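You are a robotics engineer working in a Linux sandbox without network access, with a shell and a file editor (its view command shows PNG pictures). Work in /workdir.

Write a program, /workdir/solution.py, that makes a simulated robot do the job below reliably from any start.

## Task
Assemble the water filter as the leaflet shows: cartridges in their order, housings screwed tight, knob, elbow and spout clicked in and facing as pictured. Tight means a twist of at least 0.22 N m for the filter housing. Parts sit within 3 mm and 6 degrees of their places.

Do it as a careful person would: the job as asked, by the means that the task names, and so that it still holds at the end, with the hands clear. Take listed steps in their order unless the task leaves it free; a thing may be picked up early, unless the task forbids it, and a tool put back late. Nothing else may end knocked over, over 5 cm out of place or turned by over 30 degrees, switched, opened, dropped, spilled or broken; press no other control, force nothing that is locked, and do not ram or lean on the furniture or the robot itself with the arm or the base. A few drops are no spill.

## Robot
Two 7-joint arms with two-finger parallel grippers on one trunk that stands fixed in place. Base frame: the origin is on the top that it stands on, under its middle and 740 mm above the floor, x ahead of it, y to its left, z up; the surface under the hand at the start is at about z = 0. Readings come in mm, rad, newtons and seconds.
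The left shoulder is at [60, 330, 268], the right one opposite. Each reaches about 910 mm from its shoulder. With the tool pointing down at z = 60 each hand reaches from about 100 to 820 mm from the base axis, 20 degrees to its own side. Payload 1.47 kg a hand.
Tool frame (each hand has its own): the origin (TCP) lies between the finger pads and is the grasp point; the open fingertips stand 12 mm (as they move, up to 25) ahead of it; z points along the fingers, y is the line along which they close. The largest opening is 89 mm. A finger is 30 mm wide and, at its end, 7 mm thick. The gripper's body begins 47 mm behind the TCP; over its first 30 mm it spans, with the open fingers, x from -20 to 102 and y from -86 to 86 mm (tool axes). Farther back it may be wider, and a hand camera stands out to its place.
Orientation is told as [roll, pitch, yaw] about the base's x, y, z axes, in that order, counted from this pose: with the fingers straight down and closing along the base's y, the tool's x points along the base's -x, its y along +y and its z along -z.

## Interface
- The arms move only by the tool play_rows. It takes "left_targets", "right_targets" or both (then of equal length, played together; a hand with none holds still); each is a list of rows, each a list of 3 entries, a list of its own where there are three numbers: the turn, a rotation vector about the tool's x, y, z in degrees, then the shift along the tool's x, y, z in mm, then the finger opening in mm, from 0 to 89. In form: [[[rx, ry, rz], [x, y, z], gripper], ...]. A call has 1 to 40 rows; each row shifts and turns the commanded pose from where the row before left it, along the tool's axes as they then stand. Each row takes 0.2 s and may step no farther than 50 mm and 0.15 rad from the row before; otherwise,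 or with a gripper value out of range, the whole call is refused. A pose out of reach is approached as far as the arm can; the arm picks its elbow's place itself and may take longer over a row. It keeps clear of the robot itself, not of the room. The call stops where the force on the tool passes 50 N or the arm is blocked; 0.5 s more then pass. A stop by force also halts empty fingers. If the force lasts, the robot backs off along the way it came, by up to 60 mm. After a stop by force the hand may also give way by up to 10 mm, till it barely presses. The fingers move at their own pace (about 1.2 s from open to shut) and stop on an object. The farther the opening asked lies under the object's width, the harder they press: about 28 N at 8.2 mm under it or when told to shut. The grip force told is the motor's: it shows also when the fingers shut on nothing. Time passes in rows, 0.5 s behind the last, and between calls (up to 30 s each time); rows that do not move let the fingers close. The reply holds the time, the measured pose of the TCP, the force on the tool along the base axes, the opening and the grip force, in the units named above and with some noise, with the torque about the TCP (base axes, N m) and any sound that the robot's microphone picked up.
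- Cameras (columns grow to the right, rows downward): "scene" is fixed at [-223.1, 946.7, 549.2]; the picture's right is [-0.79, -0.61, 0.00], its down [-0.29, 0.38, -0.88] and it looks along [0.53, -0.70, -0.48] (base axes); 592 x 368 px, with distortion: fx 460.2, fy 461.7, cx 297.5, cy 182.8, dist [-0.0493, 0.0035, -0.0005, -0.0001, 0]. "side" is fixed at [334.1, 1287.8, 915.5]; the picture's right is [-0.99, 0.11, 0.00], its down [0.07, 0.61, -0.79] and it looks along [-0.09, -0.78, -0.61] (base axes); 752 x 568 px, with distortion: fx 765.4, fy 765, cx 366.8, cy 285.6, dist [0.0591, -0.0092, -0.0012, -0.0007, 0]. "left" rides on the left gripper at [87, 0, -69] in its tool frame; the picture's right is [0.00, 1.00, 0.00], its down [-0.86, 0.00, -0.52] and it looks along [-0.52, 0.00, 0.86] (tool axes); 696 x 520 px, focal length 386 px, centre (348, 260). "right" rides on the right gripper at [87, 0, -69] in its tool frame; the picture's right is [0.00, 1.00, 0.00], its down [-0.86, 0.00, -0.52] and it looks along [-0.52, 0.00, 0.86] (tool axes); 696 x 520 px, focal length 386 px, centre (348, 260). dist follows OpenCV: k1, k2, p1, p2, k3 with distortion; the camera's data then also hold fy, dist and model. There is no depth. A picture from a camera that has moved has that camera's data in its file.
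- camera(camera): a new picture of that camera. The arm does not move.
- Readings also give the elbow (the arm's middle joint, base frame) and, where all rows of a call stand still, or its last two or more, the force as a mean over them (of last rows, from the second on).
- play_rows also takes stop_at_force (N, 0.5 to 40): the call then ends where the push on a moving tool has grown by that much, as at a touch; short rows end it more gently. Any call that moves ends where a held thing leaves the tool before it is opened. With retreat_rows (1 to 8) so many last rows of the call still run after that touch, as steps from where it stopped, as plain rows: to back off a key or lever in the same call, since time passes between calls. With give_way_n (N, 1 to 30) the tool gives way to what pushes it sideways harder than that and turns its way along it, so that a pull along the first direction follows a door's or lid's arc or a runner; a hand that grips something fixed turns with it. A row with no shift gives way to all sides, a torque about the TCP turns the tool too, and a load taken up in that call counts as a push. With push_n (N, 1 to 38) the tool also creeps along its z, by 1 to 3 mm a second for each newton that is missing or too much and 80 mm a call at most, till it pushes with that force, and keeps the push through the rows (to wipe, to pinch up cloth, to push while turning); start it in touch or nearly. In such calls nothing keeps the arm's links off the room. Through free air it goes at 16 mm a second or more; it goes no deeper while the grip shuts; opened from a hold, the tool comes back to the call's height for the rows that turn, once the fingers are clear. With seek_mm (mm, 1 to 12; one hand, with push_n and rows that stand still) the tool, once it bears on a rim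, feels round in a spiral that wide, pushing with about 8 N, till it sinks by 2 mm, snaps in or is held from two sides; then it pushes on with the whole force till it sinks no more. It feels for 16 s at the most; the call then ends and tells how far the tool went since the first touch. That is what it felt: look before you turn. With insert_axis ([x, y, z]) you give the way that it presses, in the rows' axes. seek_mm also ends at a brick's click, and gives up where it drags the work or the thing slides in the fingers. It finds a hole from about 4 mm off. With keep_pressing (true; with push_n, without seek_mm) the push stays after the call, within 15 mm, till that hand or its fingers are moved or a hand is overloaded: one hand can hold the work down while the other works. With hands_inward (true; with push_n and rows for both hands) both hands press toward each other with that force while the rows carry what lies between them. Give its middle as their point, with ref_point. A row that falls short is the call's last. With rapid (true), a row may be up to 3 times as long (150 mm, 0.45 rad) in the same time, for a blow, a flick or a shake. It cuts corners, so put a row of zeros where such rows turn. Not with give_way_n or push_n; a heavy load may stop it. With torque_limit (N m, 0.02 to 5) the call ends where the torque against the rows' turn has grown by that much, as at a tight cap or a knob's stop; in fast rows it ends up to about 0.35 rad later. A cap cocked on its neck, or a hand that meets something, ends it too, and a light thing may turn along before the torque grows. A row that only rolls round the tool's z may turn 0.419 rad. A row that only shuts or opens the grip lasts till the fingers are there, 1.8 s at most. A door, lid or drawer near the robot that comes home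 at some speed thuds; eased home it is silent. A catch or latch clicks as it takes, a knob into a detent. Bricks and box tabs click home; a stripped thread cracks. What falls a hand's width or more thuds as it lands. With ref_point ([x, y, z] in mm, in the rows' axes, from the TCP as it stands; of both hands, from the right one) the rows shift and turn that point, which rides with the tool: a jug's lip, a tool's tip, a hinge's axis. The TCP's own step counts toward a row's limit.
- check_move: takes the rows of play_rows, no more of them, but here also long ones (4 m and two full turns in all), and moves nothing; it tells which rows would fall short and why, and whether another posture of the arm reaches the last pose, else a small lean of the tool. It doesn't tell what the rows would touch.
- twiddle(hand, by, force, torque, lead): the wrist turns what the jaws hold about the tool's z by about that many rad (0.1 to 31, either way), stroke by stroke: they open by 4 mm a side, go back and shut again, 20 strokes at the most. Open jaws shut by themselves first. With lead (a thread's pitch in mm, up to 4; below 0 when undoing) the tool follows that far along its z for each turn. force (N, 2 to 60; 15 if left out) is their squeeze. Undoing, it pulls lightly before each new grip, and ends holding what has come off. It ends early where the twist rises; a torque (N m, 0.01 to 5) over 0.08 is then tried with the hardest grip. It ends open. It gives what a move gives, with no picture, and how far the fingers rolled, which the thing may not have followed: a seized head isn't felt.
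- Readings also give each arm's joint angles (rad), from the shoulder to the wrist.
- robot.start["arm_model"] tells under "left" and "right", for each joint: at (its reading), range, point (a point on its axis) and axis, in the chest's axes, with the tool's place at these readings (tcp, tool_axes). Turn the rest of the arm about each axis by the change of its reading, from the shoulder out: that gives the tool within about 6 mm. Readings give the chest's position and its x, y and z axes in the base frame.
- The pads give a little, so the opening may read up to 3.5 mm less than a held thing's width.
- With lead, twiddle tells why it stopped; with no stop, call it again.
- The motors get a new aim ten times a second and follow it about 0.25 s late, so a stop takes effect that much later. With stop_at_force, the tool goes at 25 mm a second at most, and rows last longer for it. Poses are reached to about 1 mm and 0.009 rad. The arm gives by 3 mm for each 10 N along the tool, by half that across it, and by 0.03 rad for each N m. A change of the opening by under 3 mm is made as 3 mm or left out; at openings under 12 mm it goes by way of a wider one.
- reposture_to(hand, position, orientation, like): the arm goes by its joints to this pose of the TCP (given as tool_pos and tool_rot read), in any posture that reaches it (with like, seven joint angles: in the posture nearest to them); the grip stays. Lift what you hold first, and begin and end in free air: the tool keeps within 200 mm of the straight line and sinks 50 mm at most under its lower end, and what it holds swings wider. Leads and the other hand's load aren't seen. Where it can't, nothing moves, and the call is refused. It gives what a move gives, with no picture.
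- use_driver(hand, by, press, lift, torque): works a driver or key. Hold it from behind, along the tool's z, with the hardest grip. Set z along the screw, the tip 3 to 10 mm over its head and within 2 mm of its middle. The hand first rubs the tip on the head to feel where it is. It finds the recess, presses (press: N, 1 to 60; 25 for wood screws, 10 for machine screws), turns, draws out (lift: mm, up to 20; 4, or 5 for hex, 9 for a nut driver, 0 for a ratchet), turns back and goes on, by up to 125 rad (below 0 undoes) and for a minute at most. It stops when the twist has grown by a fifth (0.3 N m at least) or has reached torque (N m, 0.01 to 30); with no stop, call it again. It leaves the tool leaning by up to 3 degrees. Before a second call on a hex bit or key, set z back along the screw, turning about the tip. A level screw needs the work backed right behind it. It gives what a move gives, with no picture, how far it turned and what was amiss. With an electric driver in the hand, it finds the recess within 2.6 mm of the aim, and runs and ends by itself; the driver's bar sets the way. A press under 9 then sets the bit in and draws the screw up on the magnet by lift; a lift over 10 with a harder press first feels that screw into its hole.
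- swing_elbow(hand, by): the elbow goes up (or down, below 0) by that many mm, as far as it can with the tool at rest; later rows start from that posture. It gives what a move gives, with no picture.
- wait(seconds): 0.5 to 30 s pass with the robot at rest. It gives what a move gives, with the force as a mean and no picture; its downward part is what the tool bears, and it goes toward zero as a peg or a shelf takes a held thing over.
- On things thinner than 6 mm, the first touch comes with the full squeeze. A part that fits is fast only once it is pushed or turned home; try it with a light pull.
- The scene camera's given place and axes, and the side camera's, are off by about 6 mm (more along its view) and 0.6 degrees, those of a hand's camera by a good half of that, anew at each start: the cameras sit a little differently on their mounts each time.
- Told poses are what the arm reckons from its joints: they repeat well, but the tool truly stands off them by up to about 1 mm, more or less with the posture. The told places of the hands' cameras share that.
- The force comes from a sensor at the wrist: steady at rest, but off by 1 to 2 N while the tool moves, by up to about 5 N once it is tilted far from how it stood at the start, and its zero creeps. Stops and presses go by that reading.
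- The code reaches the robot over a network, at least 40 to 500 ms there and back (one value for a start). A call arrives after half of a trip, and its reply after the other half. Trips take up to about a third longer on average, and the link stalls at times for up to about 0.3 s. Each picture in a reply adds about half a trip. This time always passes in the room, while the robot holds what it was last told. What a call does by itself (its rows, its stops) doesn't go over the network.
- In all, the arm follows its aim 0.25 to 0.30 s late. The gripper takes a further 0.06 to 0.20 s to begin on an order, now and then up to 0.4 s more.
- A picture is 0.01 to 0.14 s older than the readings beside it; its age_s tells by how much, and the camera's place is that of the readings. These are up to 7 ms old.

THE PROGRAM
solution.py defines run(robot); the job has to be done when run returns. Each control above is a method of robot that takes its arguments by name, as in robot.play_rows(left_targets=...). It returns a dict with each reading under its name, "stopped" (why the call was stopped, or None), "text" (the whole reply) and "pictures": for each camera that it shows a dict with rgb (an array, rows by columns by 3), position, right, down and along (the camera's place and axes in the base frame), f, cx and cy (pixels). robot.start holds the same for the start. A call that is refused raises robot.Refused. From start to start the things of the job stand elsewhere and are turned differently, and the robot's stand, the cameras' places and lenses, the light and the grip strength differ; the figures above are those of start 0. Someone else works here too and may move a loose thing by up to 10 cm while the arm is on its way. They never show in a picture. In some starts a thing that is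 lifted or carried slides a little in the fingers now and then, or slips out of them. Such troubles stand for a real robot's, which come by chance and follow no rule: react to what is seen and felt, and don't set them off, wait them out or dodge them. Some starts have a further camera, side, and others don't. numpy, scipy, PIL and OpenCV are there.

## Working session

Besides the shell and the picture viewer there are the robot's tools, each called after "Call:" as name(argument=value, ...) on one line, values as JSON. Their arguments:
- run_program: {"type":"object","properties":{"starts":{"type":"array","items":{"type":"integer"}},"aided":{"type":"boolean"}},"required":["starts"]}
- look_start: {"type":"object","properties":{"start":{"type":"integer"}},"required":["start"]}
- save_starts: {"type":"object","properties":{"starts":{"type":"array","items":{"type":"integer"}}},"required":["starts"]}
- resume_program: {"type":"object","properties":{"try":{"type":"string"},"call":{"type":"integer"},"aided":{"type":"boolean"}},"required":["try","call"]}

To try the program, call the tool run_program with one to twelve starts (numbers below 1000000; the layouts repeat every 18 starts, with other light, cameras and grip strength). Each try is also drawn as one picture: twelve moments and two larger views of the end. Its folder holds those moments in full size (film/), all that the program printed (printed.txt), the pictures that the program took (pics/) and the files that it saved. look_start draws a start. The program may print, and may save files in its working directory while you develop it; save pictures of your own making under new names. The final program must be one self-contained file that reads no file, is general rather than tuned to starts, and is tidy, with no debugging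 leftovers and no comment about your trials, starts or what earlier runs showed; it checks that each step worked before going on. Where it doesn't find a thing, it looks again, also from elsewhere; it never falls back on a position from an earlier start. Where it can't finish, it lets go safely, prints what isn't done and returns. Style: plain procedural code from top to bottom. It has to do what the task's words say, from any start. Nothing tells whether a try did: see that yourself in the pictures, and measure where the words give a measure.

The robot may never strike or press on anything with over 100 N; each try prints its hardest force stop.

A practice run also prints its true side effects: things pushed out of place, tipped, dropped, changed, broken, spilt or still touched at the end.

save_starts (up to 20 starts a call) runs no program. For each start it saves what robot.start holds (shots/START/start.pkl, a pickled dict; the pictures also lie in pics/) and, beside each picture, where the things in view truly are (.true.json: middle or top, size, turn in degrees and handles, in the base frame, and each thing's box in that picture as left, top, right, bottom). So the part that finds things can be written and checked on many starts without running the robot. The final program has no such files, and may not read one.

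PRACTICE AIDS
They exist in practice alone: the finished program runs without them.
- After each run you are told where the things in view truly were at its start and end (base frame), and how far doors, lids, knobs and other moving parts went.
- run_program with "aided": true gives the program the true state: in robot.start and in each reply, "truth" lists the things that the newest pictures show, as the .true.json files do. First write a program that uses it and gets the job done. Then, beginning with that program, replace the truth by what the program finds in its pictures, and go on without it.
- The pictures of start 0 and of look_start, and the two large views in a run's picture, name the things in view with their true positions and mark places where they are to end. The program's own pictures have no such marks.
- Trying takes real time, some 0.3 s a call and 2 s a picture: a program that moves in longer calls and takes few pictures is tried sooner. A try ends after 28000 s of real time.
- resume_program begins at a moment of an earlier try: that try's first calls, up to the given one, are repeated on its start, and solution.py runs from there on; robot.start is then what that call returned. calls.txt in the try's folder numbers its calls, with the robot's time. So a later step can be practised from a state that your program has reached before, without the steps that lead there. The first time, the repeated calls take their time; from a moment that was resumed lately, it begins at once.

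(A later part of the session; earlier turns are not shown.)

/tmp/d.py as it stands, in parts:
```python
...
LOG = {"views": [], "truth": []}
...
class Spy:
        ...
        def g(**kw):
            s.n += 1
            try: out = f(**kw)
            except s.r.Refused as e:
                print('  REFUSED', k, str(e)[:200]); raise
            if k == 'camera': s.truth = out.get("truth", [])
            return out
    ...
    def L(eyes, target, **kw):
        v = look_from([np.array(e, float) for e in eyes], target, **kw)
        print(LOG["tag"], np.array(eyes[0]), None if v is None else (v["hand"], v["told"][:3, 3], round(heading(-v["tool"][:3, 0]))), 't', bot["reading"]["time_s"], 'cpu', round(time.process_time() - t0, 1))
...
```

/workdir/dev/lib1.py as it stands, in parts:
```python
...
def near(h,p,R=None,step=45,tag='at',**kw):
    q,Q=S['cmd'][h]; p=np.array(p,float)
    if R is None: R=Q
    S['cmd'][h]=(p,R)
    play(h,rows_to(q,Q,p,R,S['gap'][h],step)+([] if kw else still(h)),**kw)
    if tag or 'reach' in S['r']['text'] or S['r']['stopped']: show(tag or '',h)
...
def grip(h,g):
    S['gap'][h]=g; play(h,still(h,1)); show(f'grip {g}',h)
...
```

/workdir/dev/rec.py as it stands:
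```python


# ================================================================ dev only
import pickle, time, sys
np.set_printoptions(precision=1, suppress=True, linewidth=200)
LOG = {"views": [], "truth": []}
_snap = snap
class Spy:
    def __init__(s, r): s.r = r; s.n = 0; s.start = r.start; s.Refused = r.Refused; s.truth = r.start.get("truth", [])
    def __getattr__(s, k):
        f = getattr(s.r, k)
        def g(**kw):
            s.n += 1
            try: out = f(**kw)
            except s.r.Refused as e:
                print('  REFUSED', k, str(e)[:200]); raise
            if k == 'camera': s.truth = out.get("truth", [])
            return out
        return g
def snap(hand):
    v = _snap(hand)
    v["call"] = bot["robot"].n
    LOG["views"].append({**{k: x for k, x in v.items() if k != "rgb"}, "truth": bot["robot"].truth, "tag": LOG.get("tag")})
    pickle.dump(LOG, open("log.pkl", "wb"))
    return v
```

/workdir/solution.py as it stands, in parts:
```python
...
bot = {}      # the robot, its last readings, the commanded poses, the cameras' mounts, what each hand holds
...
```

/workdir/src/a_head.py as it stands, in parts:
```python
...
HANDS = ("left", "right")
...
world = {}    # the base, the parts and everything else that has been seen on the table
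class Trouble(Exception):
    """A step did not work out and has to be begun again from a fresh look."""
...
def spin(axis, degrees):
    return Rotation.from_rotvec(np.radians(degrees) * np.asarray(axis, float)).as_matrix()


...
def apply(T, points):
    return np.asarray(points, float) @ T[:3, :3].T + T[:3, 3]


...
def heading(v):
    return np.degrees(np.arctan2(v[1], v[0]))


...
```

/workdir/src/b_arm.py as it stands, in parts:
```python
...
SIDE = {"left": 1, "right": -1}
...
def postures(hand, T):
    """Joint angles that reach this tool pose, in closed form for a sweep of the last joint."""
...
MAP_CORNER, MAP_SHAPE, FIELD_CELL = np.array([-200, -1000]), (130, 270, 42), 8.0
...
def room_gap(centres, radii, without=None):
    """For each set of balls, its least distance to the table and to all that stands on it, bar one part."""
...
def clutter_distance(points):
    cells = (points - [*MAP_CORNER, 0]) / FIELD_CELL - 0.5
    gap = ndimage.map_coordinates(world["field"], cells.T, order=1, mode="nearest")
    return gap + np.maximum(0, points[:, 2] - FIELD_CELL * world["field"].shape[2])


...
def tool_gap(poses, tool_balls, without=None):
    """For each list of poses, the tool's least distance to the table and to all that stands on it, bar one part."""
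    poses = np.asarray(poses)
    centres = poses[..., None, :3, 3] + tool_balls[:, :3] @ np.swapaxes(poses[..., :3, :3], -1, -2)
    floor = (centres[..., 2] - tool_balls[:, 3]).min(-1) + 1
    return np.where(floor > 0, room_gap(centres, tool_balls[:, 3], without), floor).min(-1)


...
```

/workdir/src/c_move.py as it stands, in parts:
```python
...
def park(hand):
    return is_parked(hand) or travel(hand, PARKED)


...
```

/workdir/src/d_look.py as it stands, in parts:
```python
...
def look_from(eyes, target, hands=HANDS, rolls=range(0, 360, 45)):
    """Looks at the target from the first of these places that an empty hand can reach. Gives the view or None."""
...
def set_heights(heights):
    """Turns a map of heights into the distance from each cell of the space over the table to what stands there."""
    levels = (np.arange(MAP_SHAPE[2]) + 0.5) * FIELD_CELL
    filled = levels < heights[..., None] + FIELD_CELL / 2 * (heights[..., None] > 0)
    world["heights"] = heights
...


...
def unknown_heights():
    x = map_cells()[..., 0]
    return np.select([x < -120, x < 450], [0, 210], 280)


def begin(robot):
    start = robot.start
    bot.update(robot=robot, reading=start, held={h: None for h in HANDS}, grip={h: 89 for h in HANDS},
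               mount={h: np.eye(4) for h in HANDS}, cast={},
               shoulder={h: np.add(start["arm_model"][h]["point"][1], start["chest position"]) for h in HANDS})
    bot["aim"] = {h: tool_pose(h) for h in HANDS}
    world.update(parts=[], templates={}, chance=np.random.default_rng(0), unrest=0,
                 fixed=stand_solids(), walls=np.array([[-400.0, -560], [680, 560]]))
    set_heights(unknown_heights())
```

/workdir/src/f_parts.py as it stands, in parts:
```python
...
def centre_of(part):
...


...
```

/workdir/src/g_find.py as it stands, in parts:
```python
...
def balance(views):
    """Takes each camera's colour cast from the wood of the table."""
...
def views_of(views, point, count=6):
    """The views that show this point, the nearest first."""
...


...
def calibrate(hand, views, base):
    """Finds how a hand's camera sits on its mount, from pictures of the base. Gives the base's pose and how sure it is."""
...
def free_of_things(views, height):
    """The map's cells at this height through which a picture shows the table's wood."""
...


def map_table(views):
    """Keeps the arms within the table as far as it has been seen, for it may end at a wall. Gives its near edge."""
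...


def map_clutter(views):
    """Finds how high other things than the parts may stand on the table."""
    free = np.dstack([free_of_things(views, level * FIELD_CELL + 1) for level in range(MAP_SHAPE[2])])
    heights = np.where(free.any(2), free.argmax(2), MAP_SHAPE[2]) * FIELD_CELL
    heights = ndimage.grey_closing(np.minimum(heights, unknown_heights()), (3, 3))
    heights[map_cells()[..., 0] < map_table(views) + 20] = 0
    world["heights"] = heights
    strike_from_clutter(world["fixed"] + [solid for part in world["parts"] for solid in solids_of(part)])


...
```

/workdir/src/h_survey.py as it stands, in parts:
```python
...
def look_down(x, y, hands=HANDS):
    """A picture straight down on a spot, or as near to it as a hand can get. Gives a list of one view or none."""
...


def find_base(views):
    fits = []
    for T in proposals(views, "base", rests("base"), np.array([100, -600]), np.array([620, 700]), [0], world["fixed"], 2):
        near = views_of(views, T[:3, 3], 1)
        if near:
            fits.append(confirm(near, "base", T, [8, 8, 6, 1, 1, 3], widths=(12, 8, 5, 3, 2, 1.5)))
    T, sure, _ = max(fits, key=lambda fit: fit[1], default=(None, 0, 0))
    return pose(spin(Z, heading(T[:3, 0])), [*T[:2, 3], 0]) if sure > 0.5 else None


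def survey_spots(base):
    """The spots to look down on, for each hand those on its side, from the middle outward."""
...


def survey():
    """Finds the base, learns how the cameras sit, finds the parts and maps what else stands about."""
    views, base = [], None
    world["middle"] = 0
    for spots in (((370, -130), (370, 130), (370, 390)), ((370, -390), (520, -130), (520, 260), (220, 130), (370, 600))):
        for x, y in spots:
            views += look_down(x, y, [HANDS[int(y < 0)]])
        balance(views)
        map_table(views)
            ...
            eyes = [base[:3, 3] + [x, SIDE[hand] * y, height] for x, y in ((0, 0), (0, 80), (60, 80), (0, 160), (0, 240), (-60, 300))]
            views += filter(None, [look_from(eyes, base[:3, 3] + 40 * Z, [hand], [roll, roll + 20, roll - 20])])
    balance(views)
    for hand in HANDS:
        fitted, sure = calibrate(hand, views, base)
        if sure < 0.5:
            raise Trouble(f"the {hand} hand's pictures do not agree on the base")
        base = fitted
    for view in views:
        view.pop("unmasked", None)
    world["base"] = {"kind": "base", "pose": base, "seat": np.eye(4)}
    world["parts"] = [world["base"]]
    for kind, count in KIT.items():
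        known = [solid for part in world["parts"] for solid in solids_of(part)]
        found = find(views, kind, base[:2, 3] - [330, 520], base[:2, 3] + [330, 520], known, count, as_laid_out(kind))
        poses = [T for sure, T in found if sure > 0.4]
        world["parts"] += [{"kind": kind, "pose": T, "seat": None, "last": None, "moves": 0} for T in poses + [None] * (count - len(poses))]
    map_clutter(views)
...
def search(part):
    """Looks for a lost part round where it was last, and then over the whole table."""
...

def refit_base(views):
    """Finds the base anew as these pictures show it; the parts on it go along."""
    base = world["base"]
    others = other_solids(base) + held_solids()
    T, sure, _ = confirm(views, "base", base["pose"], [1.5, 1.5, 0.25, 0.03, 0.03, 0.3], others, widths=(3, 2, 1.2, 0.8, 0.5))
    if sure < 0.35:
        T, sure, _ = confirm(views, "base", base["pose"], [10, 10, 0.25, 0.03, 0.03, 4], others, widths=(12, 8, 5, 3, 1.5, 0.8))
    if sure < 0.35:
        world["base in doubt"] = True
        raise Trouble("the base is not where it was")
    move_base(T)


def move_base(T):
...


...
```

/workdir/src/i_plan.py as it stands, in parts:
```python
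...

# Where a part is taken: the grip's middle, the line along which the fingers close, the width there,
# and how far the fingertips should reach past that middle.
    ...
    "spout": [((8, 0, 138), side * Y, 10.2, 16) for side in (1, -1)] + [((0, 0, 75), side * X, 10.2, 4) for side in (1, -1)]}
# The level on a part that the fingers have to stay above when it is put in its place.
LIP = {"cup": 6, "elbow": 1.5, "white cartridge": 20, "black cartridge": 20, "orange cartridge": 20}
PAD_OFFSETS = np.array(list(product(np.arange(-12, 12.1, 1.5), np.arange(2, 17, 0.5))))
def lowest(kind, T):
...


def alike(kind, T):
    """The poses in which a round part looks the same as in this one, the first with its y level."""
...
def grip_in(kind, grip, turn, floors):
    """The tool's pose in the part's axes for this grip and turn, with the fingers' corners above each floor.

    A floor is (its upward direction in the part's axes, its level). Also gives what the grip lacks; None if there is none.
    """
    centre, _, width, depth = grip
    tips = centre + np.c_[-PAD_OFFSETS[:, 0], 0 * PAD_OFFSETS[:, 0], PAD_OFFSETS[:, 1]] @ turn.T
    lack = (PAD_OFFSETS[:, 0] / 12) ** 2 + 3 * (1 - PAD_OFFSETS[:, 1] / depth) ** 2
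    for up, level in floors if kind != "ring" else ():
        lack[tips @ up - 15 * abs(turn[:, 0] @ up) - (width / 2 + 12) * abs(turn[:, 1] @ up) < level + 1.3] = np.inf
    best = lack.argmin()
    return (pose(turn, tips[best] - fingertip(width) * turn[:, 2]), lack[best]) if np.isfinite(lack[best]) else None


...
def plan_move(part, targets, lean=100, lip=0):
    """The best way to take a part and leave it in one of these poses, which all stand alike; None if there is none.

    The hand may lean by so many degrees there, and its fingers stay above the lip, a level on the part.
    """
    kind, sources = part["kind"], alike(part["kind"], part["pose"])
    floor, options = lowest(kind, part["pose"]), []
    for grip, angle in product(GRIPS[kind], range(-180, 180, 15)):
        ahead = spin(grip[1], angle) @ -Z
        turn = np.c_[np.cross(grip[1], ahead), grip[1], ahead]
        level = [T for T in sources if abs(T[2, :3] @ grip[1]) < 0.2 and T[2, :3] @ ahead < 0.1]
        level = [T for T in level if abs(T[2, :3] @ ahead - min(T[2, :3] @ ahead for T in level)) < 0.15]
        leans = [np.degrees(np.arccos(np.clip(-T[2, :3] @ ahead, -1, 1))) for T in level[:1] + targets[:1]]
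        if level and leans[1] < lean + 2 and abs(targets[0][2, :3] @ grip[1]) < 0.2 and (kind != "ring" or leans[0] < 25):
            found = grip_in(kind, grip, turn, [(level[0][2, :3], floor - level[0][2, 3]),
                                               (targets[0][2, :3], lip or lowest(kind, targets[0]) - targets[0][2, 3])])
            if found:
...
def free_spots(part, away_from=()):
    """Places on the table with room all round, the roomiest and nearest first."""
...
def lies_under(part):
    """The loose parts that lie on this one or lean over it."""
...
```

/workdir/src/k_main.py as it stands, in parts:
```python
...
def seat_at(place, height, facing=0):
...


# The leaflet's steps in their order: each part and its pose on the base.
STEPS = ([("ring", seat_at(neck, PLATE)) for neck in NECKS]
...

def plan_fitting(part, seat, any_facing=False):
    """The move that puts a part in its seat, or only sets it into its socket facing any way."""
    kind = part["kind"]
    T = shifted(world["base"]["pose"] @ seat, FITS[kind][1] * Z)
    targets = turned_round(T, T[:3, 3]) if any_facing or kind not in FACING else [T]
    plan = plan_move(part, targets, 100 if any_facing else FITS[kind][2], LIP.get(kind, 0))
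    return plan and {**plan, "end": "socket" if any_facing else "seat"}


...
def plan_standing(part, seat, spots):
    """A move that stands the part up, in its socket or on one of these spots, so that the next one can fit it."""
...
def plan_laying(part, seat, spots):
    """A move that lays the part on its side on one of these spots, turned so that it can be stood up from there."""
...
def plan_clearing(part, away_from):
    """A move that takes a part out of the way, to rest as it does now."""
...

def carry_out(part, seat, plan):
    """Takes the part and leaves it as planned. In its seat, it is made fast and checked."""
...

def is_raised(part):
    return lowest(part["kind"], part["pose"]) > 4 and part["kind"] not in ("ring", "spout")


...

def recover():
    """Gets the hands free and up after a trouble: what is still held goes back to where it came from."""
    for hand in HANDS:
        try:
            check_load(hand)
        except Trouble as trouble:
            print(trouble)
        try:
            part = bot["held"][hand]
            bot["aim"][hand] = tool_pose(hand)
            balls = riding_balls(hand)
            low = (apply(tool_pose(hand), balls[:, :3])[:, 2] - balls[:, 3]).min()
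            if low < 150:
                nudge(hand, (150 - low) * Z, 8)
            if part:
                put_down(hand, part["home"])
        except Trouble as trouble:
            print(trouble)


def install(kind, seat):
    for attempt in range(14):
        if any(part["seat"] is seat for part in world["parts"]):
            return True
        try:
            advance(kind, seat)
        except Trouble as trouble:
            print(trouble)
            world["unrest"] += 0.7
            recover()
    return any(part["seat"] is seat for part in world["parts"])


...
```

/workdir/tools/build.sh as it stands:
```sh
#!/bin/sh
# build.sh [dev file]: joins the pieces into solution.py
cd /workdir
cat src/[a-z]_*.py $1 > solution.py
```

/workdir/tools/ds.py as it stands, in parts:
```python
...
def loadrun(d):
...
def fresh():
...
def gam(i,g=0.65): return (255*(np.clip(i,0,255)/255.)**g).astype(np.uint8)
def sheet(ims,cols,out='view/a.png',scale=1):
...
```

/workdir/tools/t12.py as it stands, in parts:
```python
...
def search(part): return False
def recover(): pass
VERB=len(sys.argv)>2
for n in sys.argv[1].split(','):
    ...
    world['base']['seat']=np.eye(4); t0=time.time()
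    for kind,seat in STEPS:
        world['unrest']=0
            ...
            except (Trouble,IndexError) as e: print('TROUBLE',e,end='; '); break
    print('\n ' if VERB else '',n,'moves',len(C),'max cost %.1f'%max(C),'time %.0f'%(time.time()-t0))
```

```bash
cd /workdir && cat > tools/t13.py <<'EOF'
exec(open('/workdir/tools/ds.py').read())
def note(*a): pass
def load(n):
    W=pickle.load(open('view/world_%s.pkl'%n,'rb')); fresh(); world.update(W['world']); world['base']=world['parts'][0]
    for p in world['parts']: p.update(seat=None,last=None,moves=0)
    world['base']['seat']=np.eye(4)
_reach=reach
def reach(hand,ways,balls,without=None):
    r=_reach(hand,ways,balls,without)
    W=np.array(ways); g=np.array([[tool_gap([T],balls,without) for T in w] for w in W]); k=g.min(1).argmax()
    c=apply(W[k,g[k].argmin()],balls[:,:3]); d=room_gap(c[:,None],balls[:,3:4],without)
    print(hand[0],len(ways),'lean %.0f'%np.degrees(np.arccos(np.clip(-W[k,1,2,2],-1,1))),'cam',W[k,1,:3,0].round(1),'gaps',g[k].round(0),'worst ball',c[d.argmin()].round(0),'npost',len(postures(hand,W[k,0])),None if r is None else round(r[0],1))
    return r
n,kind,k=sys.argv[1:4]
load(n)
ps=[p for p in world['parts'] if p['kind']==kind]
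print([centre_of(p).round(0) for p in ps])
p=ps[int(k)]; print(p['pose'])
world['parts']=[q for q in world['parts'] if q is p or q['kind'] in('base','spout')]
r=plan_move(p,[p['pose']] if kind in FACING else alike(kind,p['pose'])[:1]); print(r and r['cost'])
EOF
python tools/t13.py 2 elbow 0 | head -30; python tools/t13.py 9 elbow 0 | head -30
```

```text
[array([ 389., -335.,    9.])]
[[   0.88   -0.      0.47  378.4 ]
 [  -0.47    0.      0.88 -336.35]
 [  -0.     -1.      0.      8.6 ]
 [   0.      0.      0.      1.  ]]
l 1 lean 0 cam [0.5 0.9 0. ] gaps [ 13. -32.  31.] worst ball [ 375. -362.  134.] npost 0 None
r 1 lean 0 cam [0.5 0.9 0. ] gaps [ 13. -32.  31.] worst ball [ 375. -362.  134.] npost 86 None
l 1 lean 0 cam [-0.5 -0.9 -0. ] gaps [-10. -32.  31.] worst ball [ 353. -403.  104.] npost 0 None
r 1 lean 0 cam [-0.5 -0.9 -0. ] gaps [-10. -32.  31.] worst ball [ 353. -403.  104.] npost 90 None
l 1 lean 15 cam [ 0.5  0.9 -0.3] gaps [ -5. -35.  33.] worst ball [ 396. -288.  157.] npost 23 None
r 1 lean 15 cam [ 0.5  0.9 -0.3] gaps [ -5. -35.  33.] worst ball [ 396. -288.  157.] npost 80 None
l 1 lean 15 cam [-0.5 -0.9  0.3] gaps [ -5. -35.  33.] worst ball [ 396. -288.  157.] npost 23 None
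r 1 lean 15 cam [-0.5 -0.9  0.3] gaps [ -5. -35.  33.] worst ball [ 396. -288.  157.] npost 80 None
l 1 lean 15 cam [0.5 0.9 0.3] gaps [  1. -30.  35.] worst ball [ 391. -365.  157.] npost 0 None
r 1 lean 15 cam [0.5 0.9 0.3] gaps [  1. -30.  35.] worst ball [ 391. -365.  157.] npost 90 None
l 1 lean 15 cam [-0.5 -0.9 -0.3] gaps [-32. -32.  23.] worst ball [ 335. -437.  200.] npost 0 None
r 1 lean 15 cam [-0.5 -0.9 -0.3] gaps [-32. -32.  23.] worst ball [ 335. -437.  200.] npost 96 None
l 1 lean 30 cam [ 0.4  0.8 -0.5] gaps [ -5. -36.  38.] worst ball [ 398. -271.  117.] npost 28 None
r 1 lean 30 cam [ 0.4  0.8 -0.5] gaps [ -5. -36.  38.] worst ball [ 398. -271.  117.] npost 72 None
l 1 lean 30 cam [-0.4 -0.8  0.5] gaps [ -5. -36.  38.] worst ball [ 398. -271.  117.] npost 28 None
r 1 lean 30 cam [-0.4 -0.8  0.5] gaps [ -5. -36.  38.] worst ball [ 398. -271.  117.] npost 68 None
l 1 lean 30 cam [0.4 0.8 0.5] gaps [-28. -41.  39.] worst ball [ 389. -381.  117.] npost 0 None
r 1 lean 30 cam [0.4 0.8 0.5] gaps [-28. -41.  39.] worst ball [ 389. -381.  117.] npost 89 None
l 1 lean 30 cam [-0.4 -0.8 -0.5] gaps [-32. -41.  -5.] worst ball [ 389. -381.  117.] npost 0 None
r 1 lean 30 cam [-0.4 -0.8 -0.5] gaps [-32. -41.  -5.] worst ball [ 389. -381.  117.] npost 91 None
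l 1 lean 45 cam [ 0.3  0.6 -0.7] gaps [ 0. -4. 40.] worst ball [ 418. -280.  134.] npost 27 None
r 1 lean 45 cam [ 0.3  0.6 -0.7] gaps [ 0. -4. 40.] worst ball [ 418. -280.  134.] npost 61 None
l 1 lean 45 cam [-0.3 -0.6  0.7] gaps [  0. -17.  40.] worst ball [ 391. -266.   78.] npost 27 None
r 1 lean 45 cam [-0.3 -0.6  0.7] gaps [  0. -17.  40.] worst ball [ 391. -266.   78.] npost 51 None
l 1 lean 45 cam [0.3 0.6 0.7] gaps [-42. -50.  17.] worst ball [ 337. -433.  146.] npost 0 None
[array([ 269., -236.,    9.])]
[[  -0.01    0.      1.    262.48]
 [  -1.      0.     -0.01 -227.52]
 [  -0.     -1.      0.      8.52]
 [   0.      0.      0.      1.  ]]
l 1 lean 0 cam [ 1. -0.  0.] gaps [ -4. -30.  26.] worst ball [ 278. -259.  126.] npost 33 None
r 1 lean 0 cam [ 1. -0.  0.] gaps [ -4. -30.  26.] worst ball [ 278. -259.  126.] npost 90 None
l 1 lean 0 cam [-1.  0. -0.] gaps [ -4. -30.  26.] worst ball [ 278. -259.  126.] npost 33 None
r 1 lean 0 cam [-1.  0. -0.] gaps [ -4. -30.  26.] worst ball [ 278. -259.  126.] npost 92 None
l 1 lean 15 cam [ 1.  -0.  -0.3] gaps [ -5. -32.  27.] worst ball [ 297. -268.   95.] npost 32 None
r 1 lean 15 cam [ 1.  -0.  -0.3] gaps [ -5. -32.  27.] worst ball [ 297. -268.   95.] npost 88 None
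l 1 lean 15 cam [-1.   0.   0.3] gaps [ -5. -32.  27.] worst ball [ 297. -268.   95.] npost 32 None
r 1 lean 15 cam [-1.   0.   0.3] gaps [ -5. -32.  27.] worst ball [ 297. -268.   95.] npost 87 None
l 1 lean 15 cam [ 1.  -0.   0.3] gaps [  4. -20.  30.] worst ball [ 260. -267.   95.] npost 34 None
r 1 lean 15 cam [ 1.  -0.   0.3] gaps [  4. -20.  30.] worst ball [ 260. -267.   95.] npost 57 None
l 1 lean 15 cam [-1.   0.  -0.3] gaps [  4. -20.  30.] worst ball [ 260. -267.   95.] npost 34 None
r 1 lean 15 cam [-1.   0.  -0.3] gaps [  4. -20.  30.] worst ball [ 260. -267.   95.] npost 65 None
l 1 lean 30 cam [ 0.9 -0.  -0.5] gaps [ -1. -24.  30.] worst ball [ 313. -268.   89.] npost 24 None
r 1 lean 30 cam [ 0.9 -0.  -0.5] gaps [ -1. -24.  30.] worst ball [ 313. -268.   89.] npost 80 None
l 1 lean 30 cam [-0.9  0.   0.5] gaps [ -1. -24.  30.] worst ball [ 313. -268.   89.] npost 24 None
r 1 lean 30 cam [-0.9  0.   0.5] gaps [ -1. -24.  30.] worst ball [ 313. -268.   89.] npost 79 None
l 1 lean 30 cam [ 0.9 -0.   0.5] gaps [ 17. -19.  32.] worst ball [ 259. -268.   50.] npost 37 None
r 1 lean 30 cam [ 0.9 -0.   0.5] gaps [ 17. -19.  32.] worst ball [ 259. -268.   50.] npost 49 None
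l 1 lean 30 cam [-0.9  0.  -0.5] gaps [ 17. -19.  32.] worst ball [ 269. -268.   56.] npost 37 None
r 1 lean 30 cam [-0.9  0.  -0.5] gaps [ 17. -19.  32.] worst ball [ 269. -268.   56.] npost 56 None
l 1 lean 45 cam [ 0.7 -0.  -0.7] gaps [-7. -4. 23.] worst ball [ 379. -176.  166.] npost 0 None
r 1 lean 45 cam [ 0.7 -0.  -0.7] gaps [-7. -4. 23.] worst ball [ 379. -176.  166.] npost 61 None
l 1 lean 45 cam [-0.7  0.   0.7] gaps [ -7. -30.  23.] worst ball [ 330. -268.   78.] npost 0 None
r 1 lean 45 cam [-0.7  0.   0.7] gaps [ -7. -30.  23.] worst ball [ 330. -268.   78.] npost 59 None
l 1 lean 45 cam [ 0.7 -0.   0.7] gaps [ 23. -19.  31.] worst ball [ 260. -268.   52.] npost 49 None
```

```bash
cd /workdir && cat > /tmp/v.py <<'EOF'
exec(open('/workdir/tools/ds.py').read())
ims=[]
for d,pt in (('015_start9',(269,-236,9)),('015_start2',(389,-335,9))):
    fresh(); L=loadrun('runs/'+d); vs=views_of(L['views'],pt,2)
    for v in vs: ims.append(gam(v['rgb'],0.8))
    if d.endswith('9'):
        print({(t['name'],tuple(np.round(t['centre'])),tuple(t['size']),tuple(t['foot_top_z'])) for v in vs for t in v['truth'] if t['centre'][1]<-200})
sheet(ims,2)
EOF
python /tmp/v.py | sed 's/np.float64//g'
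```

```text
{('inlet elbow', ((270.0), (-237.0), (8.0)), (34.0, 17.0, 40.0), (-1.0, 17.0))}
```

View /workdir/view/a.png

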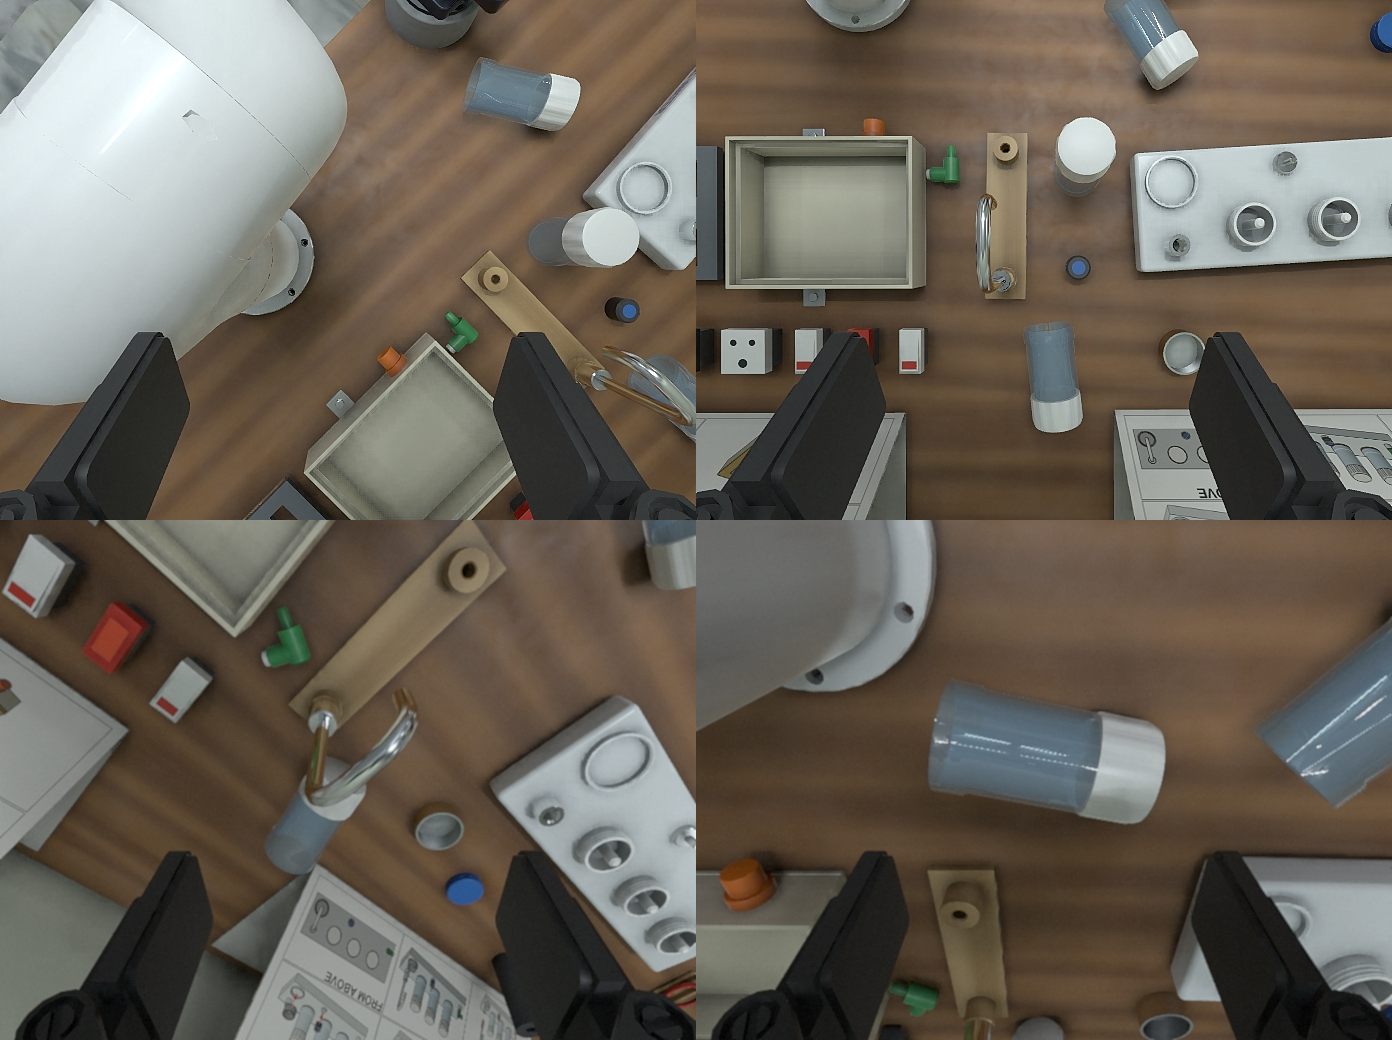

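```bash
cd /workdir && python tools/t13.py 7 housing 1 | grep -v '^r' | head -6;  for k in 0 1 2; do python tools/t13.py 7 housing $k | tail -1;  python tools/t13.py 14 housing $k | tail -1; done;  python tools/t13.py 14 housing 1 | head -1
```

```text
[array([439., 397.,  25.]), array([129., -22.,  25.]), array([ 54., 175.,  25.])]
[[  0.    -0.73  -0.68 162.79]
 [ -0.    -0.68   0.73 -59.24]
 [ -1.     0.    -0.    25.58]
 [  0.     0.     0.     1.  ]]
l 1 lean 0 cam [ 0.7 -0.7  0. ] gaps [ 30. -29.  30.] worst ball [ 83. -18. 102.] npost 82 None
1.0622078008679665
4.5418926844993965
None
4.821434681727249
15.39920281157841
None
[array([463., -63.,  26.]), array([ 243., -239.,   26.]), array([ 379., -233.,   26.])]
```

```bash
cd /workdir && python - <<'EOF'
p='src/i_plan.py'; s=open(p).read()
a=s.index('# Where a part is taken'); b=s.index('# The level on a part')
s=s[:a]+'''# Where a part may be taken: the grip's middle, the line along which the fingers close, the width there,
# how far the fingertips should reach past that middle, and what it costs to choose this grip.
CARTRIDGE_GRIPS = [((0, 0, 68), Y, 31.6, 13, 0)]
GRIPS = {
    "ring": [((0, 21, 2.4), Y, 10.3, 2.4, 0)],
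    "white cartridge": CARTRIDGE_GRIPS, "black cartridge": CARTRIDGE_GRIPS, "orange cartridge": CARTRIDGE_GRIPS,
    "cap": [((0, 0, 6.5), Y, 39.2, 5, 0)],
    "housing": [((0, 0, 84), Y, 51.2, 14, 0), ((0, 0, 55), Y, 50, 12, 2), ((0, 0, 25), Y, 50, 12, 4)],
    "knob": [((0, 0, 12), Y, 25.8, 8, 0)],
    "cup": [((0, 0, 15), Y, 44, 7, 0)],
    "elbow": [grip for side in (1, -1) for grip in (((8.7, 0, 16), side * X, 34.6, 9, 0), ((4, 0, 16), side * Y, 17, 10, 1),
                                                    ((0, 0, 6.45), side * Z, 40.1, 7, 3))],
    "spout": [grip for side in (1, -1) for grip in (((8, 0, 138), side * Y, 10.2, 16, 0), ((0, 0, 75), side * X, 10.2, 4, 2))]}
'''+s[b:]
s=s.replace('centre, _, width, depth = grip','centre, _, width, depth, cost = grip')
s=s.replace('lack = (PAD_OFFSETS[:, 0] / 12) ** 2','lack = cost + (PAD_OFFSETS[:, 0] / 12) ** 2')
s=s.replace('ahead = spin(grip[1], angle) @ -Z','ahead = spin(grip[1], angle) @ (X if grip[1][2] else -Z)')
open(p,'w').write(s)
EOF
python tools/t13.py 7 housing 1 | tail -1;  python tools/t13.py 14 housing 2 | grep -v '^l' | head -12; python tools/t13.py 14 housing 2 | tail -1
```

```text
8.255061772613304
[array([463., -63.,  26.]), array([ 243., -239.,   26.]), array([ 379., -233.,   26.])]
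[[   0.     -0.91    0.41  358.78]
 [   0.      0.41    0.91 -278.14]
 [  -1.     -0.      0.     25.55]
 [   0.      0.      0.      1.  ]]
r 1 lean 0 cam [-0.4 -0.9 -0. ] gaps [44. -3. 44.] worst ball [ 356. -176.   26.] npost 83 None
r 1 lean 15 cam [-0.4 -0.9  0.3] gaps [44. -3. 44.] worst ball [ 356. -176.   24.] npost 69 None
r 1 lean 15 cam [-0.4 -0.9 -0.3] gaps [26. -3. 44.] worst ball [ 356. -176.   28.] npost 88 None
r 1 lean 30 cam [-0.4 -0.8  0.5] gaps [44. -3. 44.] worst ball [ 355. -177.   22.] npost 54 None
r 1 lean 30 cam [-0.4 -0.8 -0.5] gaps [-15.  -2.  44.] worst ball [ 328. -346.  171.] npost 96 None
r 1 lean 45 cam [-0.3 -0.6  0.7] gaps [44. -2. 44.] worst ball [ 355. -178.   20.] npost 32 None
r 1 lean 45 cam [-0.3 -0.6 -0.7] gaps [-21.  -2.  31.] worst ball [ 319. -366.  131.] npost 95 None
2.7813550544934933
```

```bash
cd /workdir && python - <<'EOF'
p='src/g_find.py'; s=open(p).read()
s=s.replace('''def map_clutter(views):
    """Finds how high other things than the parts may stand on the table."""
    free = np.dstack([free_of_things(views, level * FIELD_CELL + 1) for level in range(MAP_SHAPE[2])])
    heights = np.where(free.any(2), free.argmax(2), MAP_SHAPE[2]) * FIELD_CELL
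    heights = ndimage.grey_closing(np.minimum(heights, unknown_heights()), (3, 3))
''','''def heights_in(views):
    """How high things may stand on the table, going by where the pictures show its wood."""
    free = np.dstack([free_of_things(views, level * FIELD_CELL + 1) for level in range(MAP_SHAPE[2])])
    return np.where(free.any(2), free.argmax(2), MAP_SHAPE[2]) * FIELD_CELL


def map_clutter(views):
    """Maps the other things than the parts."""
    heights = ndimage.grey_closing(np.minimum(heights_in(views), unknown_heights()), (3, 3))
''')
open(p,'w').write(s)

p='src/h_survey.py'; s=open(p).read()
a=s.index('def survey():'); b=s.index('    for view in views:\n        view.pop("unmasked"')
s=s[:a]+'''def look_for_base():
    """Looks over the table till the base shows. Gives its pose and the views."""
    views = []
    for spots in (((370, -130), (370, 130), (370, 390)), ((370, -390), (520, -130), (520, 260), (220, 130), (370, 600))):
        for x, y in spots:
            views += look_down(x, y, [HANDS[int(y < 0)]])
        balance(views)
        map_table(views)
        base = find_base(views)
        if base is not None:
            return base, views
    raise Trouble("the filter base is nowhere to be seen")


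def look_at_base(hand, base, turn):
    """Pictures of the base with the camera rolled four ways."""
    views = []
    for roll, height in ((turn, 340), (turn + 90, 380), (turn + 180, 340), (turn + 270, 380)):
        eyes = [base[:3, 3] + [x, SIDE[hand] * y, height] for x, y in ((0, 0), (0, 80), (60, 80), (0, 160), (0, 240), (-60, 300))]
        views += filter(None, [look_from(eyes, base[:3, 3] + 40 * Z, [hand], [roll, roll + 20, roll - 20])])
    return views


def survey():
    """Finds the base, learns how the cameras sit, finds the parts and maps what else stands about."""
    base, views = look_for_base()
    world["middle"] = base[1, 3]
    for hand, spots in survey_spots(base).items():
        for x, y in spots:
            if all(np.hypot(*(view["told"][:2, 3] - [x, y])) > 70 for view in views):
                views += look_down(x, y, [hand])
                map_table(views)
        views += look_at_base(hand, base, 0)
    balance(views)
    for hand in HANDS:
        fitted, sure = calibrate(hand, views, base)
        if sure < 0.5:
            more = look_at_base(hand, base, 45)
            fitted, sure = calibrate(hand, more, find_base(more, base))
        note("calibrated", hand, sure, fitted[:3, 3], heading(fitted[:3, 0]))
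        if sure < 0.35:
            raise Trouble(f"the {hand} hand's pictures do not agree on the base")
        base = fitted
'''+s[b:]
s=s.replace('def find_base(views):','def find_base(views, otherwise=None):')
s=s.replace('if sure > 0.5 else None','if sure > 0.5 else otherwise')
s=s.replace('''def refit_base(views):''','''def look_round(place):
    """Looks at a place from low down on all sides, to learn how much room there is over the things near it."""
    views = [look_from([place + spin(Z, yaw) @ off for off in ([280, 0, 230], [240, 0, 300])], place) for yaw in range(0, 360, 45)]
    set_heights(np.minimum(world["heights"], ndimage.grey_closing(heights_in(list(filter(None, views))), (3, 3))))


def refit_base(views):''')
open(p,'w').write(s)

p='src/k_main.py'; s=open(p).read()
a=s.index("# The leaflet's steps"); b=s.index('def plan_fitting')
s=s[:a]+'''# The leaflet's steps in their order, each with its parts and their poses on the base.
STEPS = [[("ring", seat_at(neck, PLATE)) for neck in NECKS],
         [(colour + " cartridge", seat_at(neck, PLATE)) for colour, neck in zip(("white", "black", "orange"), NECKS)],
         [("cap", seat_at(neck, 111)) for neck in NECKS],
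         [("housing", seat_at(neck, 36)) for neck in NECKS],
         [("knob", seat_at(SHAFT, 38)), ("cup", seat_at(DRIP_RING, PLATE))],
         [("elbow", seat_at(INLET, 48, 90)), ("spout", seat_at(OUTLET, 34, 180))]]


'''+s[b:]
a=s.index('def is_raised'); b=s.index('def recover')
s=s[:a]+'''def loose_parts():
    return [part for part in world["parts"] if part["seat"] is None and part["pose"] is not None]


def clear_away(part, places):
    plan = plan_clearing(part, places)
    if plan:
        carry_out(part, None, plan)
    return bool(plan)


def find_missing(kind):
    """Looks for a part that is not in sight: under the parts that stand raised, and all over the table."""
    part = next(part for part in world["parts"] if part["kind"] == kind and part["seat"] is None)
    for other in loose_parts():
        place = centre_of(other)
        if lowest(other["kind"], other["pose"]) > 4 and other["kind"] not in ("ring", "spout") and clear_away(other, [place]):
            part["last"] = place[:2]
            break
    if not search(part):
        raise Trouble(f"no {kind} is to be seen")


def advance(kind, seat):
    """Makes the next move that brings such a part nearer to this seat. Tells whether there was one."""
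    if all(part["kind"] != kind for part in loose_parts()):
        find_missing(kind)
    free = [part for part in loose_parts() if part["kind"] == kind and not lies_under(part)]
    for planner in (lambda part: plan_fitting(part, seat), lambda part: plan_standing(part, seat, free_spots(part)),
                    lambda part: plan_laying(part, seat, free_spots(part)[:4])):
        options = [(plan["cost"], k, plan) for k, plan in enumerate(map(planner, free)) if plan]
        if options:
            _, k, plan = min(options)
            carry_out(free[k], seat, plan)
            return True
    return False


def make_room(kind, seat):
    """Where no hand can get at a part or its seat, looks how much room there really is, or moves a neighbour."""
    ours = [part for part in loose_parts() if part["kind"] == kind]
    for part in ours:
        if not part.get("looked round") and clutter_distance(centre_of(part)[None] + 70 * Z)[0] < 90:
            part["looked round"] = True
            return look_round(centre_of(part))
    places = [centre_of(part) for part in ours] + [apply(world["base"]["pose"], seat[:3, 3])]
    others = [(min(np.linalg.norm((centre_of(other) - place)[:2]) for place in places), other)
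              for other in loose_parts() if other["kind"] != kind]
    for distance, other in sorted(others, key=lambda near: near[0] + 60 * near[1]["moves"]):
        if distance < 150 and clear_away(other, places):
            return
    raise Trouble(f"no hand can get at the {kind}")


def open_seats(step):
    return [(kind, seat) for kind, seat in step if all(part["seat"] is not seat for part in world["parts"])]


def catch_up():
    """Finds the base again if it has left its place, and the parts that got lost."""
    if world.pop("base in doubt", False):
        move_base(look_for_base()[0])
    for part in world["parts"]:
        if part["pose"] is None and part["last"] is not None and not search(part):
            part["last"] = None


'''+s[b:]
a=s.index('def install')
s=s[:a]+'''def do_step(step):
    """Works at one of the leaflet's steps till it is done or too much has gone wrong. Tells whether it is done."""
    troubles = 0
    for move_number in range(30):
        if not open_seats(step) or troubles > 9:
            break
        world["unrest"] = 0.6 * troubles
        try:
            catch_up()
            if not any(advance(kind, seat) for kind, seat in open_seats(step)):
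                make_room(*open_seats(step)[0])
        except Trouble as trouble:
            print(trouble)
            troubles += 1
            recover()
    return not open_seats(step)


def run(robot):
    begin(robot)
    survey()
    for step in STEPS:
        if not do_step(step):
            break
    for hand in HANDS:
        park(hand)
    left = [kind for step in STEPS for kind, _ in open_seats(step)]
    print("Not in place: " + ", ".join(left) if left else "The water filter is assembled.")
'''
open(p,'w').write(s)

p='tools/t12.py'; s=open(p).read()
a=s.index('    for kind,seat in STEPS'); b=s.index("    print('\\n '")
s=s[:a]+'''    for kind,count in KIT.items():
        world['parts']+=[dict(kind=kind,pose=None,seat=None,last=None,moves=0) for _ in range(count-sum(p['kind']==kind for p in world['parts']))]
    for step in STEPS: do_step(step)
'''+s[b:]
s=s.replace('def recover(): pass','def recover(): pass\ndef look_round(p): print("LOOK ROUND",end="; ")')
open(p,'w').write(s)
EOF
(timeout 560 python tools/t12.py 0,2,3,4,5,7 v > /tmp/a1.txt 2>&1 & timeout 560 python tools/t12.py 8,9,10,14,15 v > /tmp/a2.txt 2>&1; wait); cat /tmp/a1.txt /tmp/a2.txt | uniq
```

```text
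ring l se 6 0>0; ring l se 6 0>0; cap l se 7 30>30; hous l ta 6 0>90; hous l ta 8 30>60; hous r ta 8 30>60; elbo l so 22 15>75; elbo l se 12 0>0; 
  0 moves 20 max cost 22.3 time 33
cap l se 6 30>30; hous r ta 6 30>60; hous r ta 8 0>0; hous r ta 4 45>45; hous r ta 11 31>30; hous r ta 5 45>45; LOOK ROUND; no hand can get at the elbow
no hand can get at the elbow

  2 moves 20 max cost 11.3 time 152
cap l se 5 30>30; hous l ta 6 0>90; hous r ta 12 1>90; hous l ta 9 30>30; hous l ta 5 45>45; elbo l ta 21 15>15; elbo l so 18 15>75; elbo l se 13 30>30; spou l so 6 30>30; 
  3 moves 23 max cost 21.0 time 47
hous r ta 5 45>45; hous r ta 5 45>45; hous r ta 8 14>15; hous l ta 4 30>60; elbo r ta 14 0>0; elbo l so 13 15>75; elbo l se 5 30>30; 
  4 moves 22 max cost 14.4 time 34
hous l ta 5 45>45; hous l ta 8 45>45; knob l ta 5 30>30; elbo l so 17 15>75; elbo l se 8 15>15; 
  5 moves 20 max cost 16.7 time 15
hous l ta 11 0>90; hous l ta 5 0>0; hous l ta 4 45>45; hous r ta 18 15>15; hous r ta 7 30>60; knob l se 6 0>0; elbo l ta 19 0>0; elbo l so 10 15>75; 
  7 moves 23 max cost 18.7 time 50
cap l se 6 30>30; hous l ta 3 0>0; hous l ta 3 30>60; hous l ta 5 1>0; hous l ta 3 30>60; hous l ta 9 0>0; hous l ta 6 30>60; elbo l so 14 15>75; elbo l se 7 0>0; 
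  8 moves 23 max cost 13.7 time 91
cap l se 6 30>30; hous l ta 3 30>60; hous l ta 6 1>90; elbo r ta 22 15>15; elbo l so 14 15>75; elbo r se 6 0>0; 
  9 moves 20 max cost 22.4 time 25
elbo l ta 6 16>15; no cap is to be seen
no cap is to be seen
hous l ta 3 45>45; hous l ta 6 14>75; hous r ta 6 0>0; hous r ta 3 30>60; elbo l ta 18 0>0; elbo l so 12 15>75; elbo l se 6 0>0; 
  10 moves 22 max cost 18.4 time 42
hous l ta 5 30>60; hous r ta 6 45>45; hous r ta 7 45>45; elbo r ta 16 0>0; elbo l so 15 15>75; elbo l se 8 30>30; spou r so 5 45>45; 
  14 moves 22 max cost 15.8 time 31
hous l ta 4 45>45; hous l ta 5 45>45; hous l ta 10 15>75; knob l se 7 15>15; elbo l so 11 15>75; 
  15 moves 20 max cost 11.2 time 24
```

```bash
cd /workdir && cat > dev/run1.py <<'EOF'

def fmt(a):
    if isinstance(a, np.ndarray): return "[" + " ".join("%.1f" % x for x in a.ravel()) + "]"
    if isinstance(a, (float, np.floating)): return "%.2f" % a
    return str(a)
def note(*a): print("#%d t%.0f" % (bot["robot"].n, bot["reading"]["time_s"]), *map(fmt, a))
def dump(name):
    pickle.dump({"world": {k: v for k, v in world.items() if k not in ("templates",)},
                 "bot": {k: v for k, v in bot.items() if k not in ("robot", "reading")}}, open(name, "wb"))
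_carry_out = carry_out
def carry_out(part, seat, plan):
    w, l = plan["take"][2][1], plan["leave"][2][1]
    LOG["tag"] = part["kind"]
    dump("state_%d.pkl" % bot["robot"].n) if DUMP else 0
    note("== MOVE", part["kind"], plan["hand"], plan["end"], plan["cost"], "lean %.0f>%.0f" % tuple(np.degrees(np.arccos(np.clip(-x[2, 2], -1, 1))) for x in (w, l)),
         centre_of(part), "->", plan["leave"][3][:3, 3])
    return _carry_out(part, seat, plan)
_survey = survey
def survey():
    LOG["tag"] = "survey"
    _survey()
    for p in world["parts"]: note("found", p["kind"], None if p["pose"] is None else centre_of(p))
DUMP = True
_run = run
def run(robot):
    try:
        _run(Spy(robot))
    except Exception:
        import traceback; traceback.print_exc(file=sys.stdout)
    note("END")
    print(" " * 3000)
EOF
cat > tools/dev.sh <<'EOF'
#!/bin/sh
cd /workdir; cat dev/rec.py dev/${1:-run1}.py > /tmp/d.py; tools/build.sh /tmp/d.py; python -c "import ast;ast.parse(open('/workdir/solution.py').read())"; python -m pyflakes solution.py 2>/dev/null | head
EOF
chmod +x tools/dev.sh; tools/dev.sh
```

```text
(no output)
```

Call:
run_program(starts=[0], aided=true)

```text
start 0: the program ran to its end; ended at 0 s after 0 calls; force stops 0; side effects: none; picture: runs/016_start0/film.png
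truly, at the start (base frame, mm): filter base middle [245.0, 195.0, 29.0], turned -90.0 degrees; sealing ring middle [87.0, 475.0, 13.0], turned 89.0 degrees; sediment cartridge middle [324.0, 412.0, 43.0], turned 39.0 degrees; cartridge cap middle [412.0, 353.0, 6.0], turned 79.0 degrees; sealing ring middle [170.0, 474.0, 13.0], turned 89.0 degrees; carbon cartridge middle [420.0, 601.0, 43.0], turned -13.0 degrees; cartridge cap middle [135.0, 229.0, 6.0], turned -2.0 degrees; sealing ring middle [253.0, 473.0, 13.0], turned 89.0 degrees; mineral cartridge middle [16.0, 472.0, 43.0], turned 65.0 degrees; cartridge cap middle [387.0, 287.0, 6.0], turned -178.0 degrees; drip cup middle [366.0, 12.0, 10.0], turned 165.0 degrees; filter housing middle [416.0, 147.0, 26.0], turned 124.0 degrees; filter housing middle [488.0, -121.0, 26.0], turned -112.0 degrees; filter housing middle [71.0, -108.0, 26.0], turned -42.0 degrees; filter spout middle [327.0, -146.0, 88.0], turned -94.0 degrees; inlet elbow middle [353.0, 134.0, 8.0], turned 112.0 degrees
truly, at the end (base frame, mm): filter base middle [245.0, 195.0, 29.0], turned -90.0 degrees; sealing ring middle [87.0, 475.0, 13.0], turned 89.0 degrees; sediment cartridge middle [324.0, 412.0, 43.0], turned 39.0 degrees; cartridge cap middle [412.0, 353.0, 6.0], turned 79.0 degrees; sealing ring middle [170.0, 474.0, 13.0], turned 89.0 degrees; carbon cartridge middle [420.0, 601.0, 43.0], turned -13.0 degrees; cartridge cap middle [135.0, 229.0, 6.0], turned -2.0 degrees; sealing ring middle [253.0, 473.0, 13.0], turned 89.0 degrees; mineral cartridge middle [16.0, 472.0, 43.0], turned 65.0 degrees; cartridge cap middle [387.0, 287.0, 6.0], turned -178.0 degrees; drip cup middle [366.0, 12.0, 10.0], turned 165.0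 degrees; filter housing middle [416.0, 147.0, 26.0], turned 124.0 degrees; filter housing middle [488.0, -121.0, 26.0], turned -112.0 degrees; filter housing middle [71.0, -108.0, 26.0], turned -42.0 degrees; filter spout middle [327.0, -146.0, 88.0], turned -94.0 degrees; inlet elbow middle [353.0, 134.0, 8.0], turned 112.0 degrees
```

```bash
cd /workdir && cat runs/016_start0/printed.txt | head -30
```

```text
Traceback (most recent call last):
  File "solution.py", line 1842, in run
    _run(Spy(robot))
    ~~~~^^^^^^^^^^^^
  File "solution.py", line 1783, in run
    survey()
    ~~~~~~^^
  File "solution.py", line 1836, in survey
    _survey()
    ~~~~~~~^^
  File "solution.py", line 1104, in survey
    base, views = look_for_base()
                  ~~~~~~~~~~~~~^^
  File "solution.py", line 1084, in look_for_base
    views += look_down(x, y, [HANDS[int(y < 0)]])
             ~~~~~~~~~^^^^^^^^^^^^^^^^^^^^^^^^^^^
  File "solution.py", line 1057, in look_down
    spots = [np.array([x, y]) + share * np.array([370 - x, 0.3 * (world["middle"] - y)]) for share in (0, 0.25, 0.5)]
                                                                  ~~~~~^^^^^^^^^^
KeyError: 'middle'
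#0 t0 END
                                                                                                                                                                                                                                                                                                                                                                                                                                                                                                                                                                                                                                                                                                                                                                                                                                                                                                                                                                                                                                                                                                                                                                                                                                                                                                                                                                                                                                                                                                                                                                                                                                                                                                                                                                                                                                                                                                                                                                                                                                                                                                                                                                                                                                                                                                                                                                                                                                                                                      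                                                                                                                                                                                                                                                                                                                                                                                                                                                                                                                                                                                                                                  
```

```bash
cd /workdir && sed -i 's/unrest=0,$/unrest=0, middle=0,/' src/d_look.py && cat > tools/lint.py <<'EOF'
import ast,builtins,symtable,sys
src=open('/workdir/solution.py').read(); top=symtable.symtable(src,'s','exec')
defined={s.get_name() for s in top.get_symbols() if s.is_assigned() or s.is_imported() or s.is_namespace()}|set(dir(builtins))
used=set()
def walk(t):
    for s in t.get_symbols():
        if s.is_global() and s.is_referenced():
            used.add(s.get_name())
            if s.get_name() not in defined: print('undefined',s.get_name(),'in',t.get_name())
    for c in t.get_children(): walk(c)
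walk(top)
print('unused:',sorted(n for n in defined-set(dir(builtins))-used if n!='run'))
EOF
sed -i 's/python -m pyflakes.*/python tools\/lint.py/' tools/dev.sh; tools/dev.sh
```

```text
unused: ['time']
```

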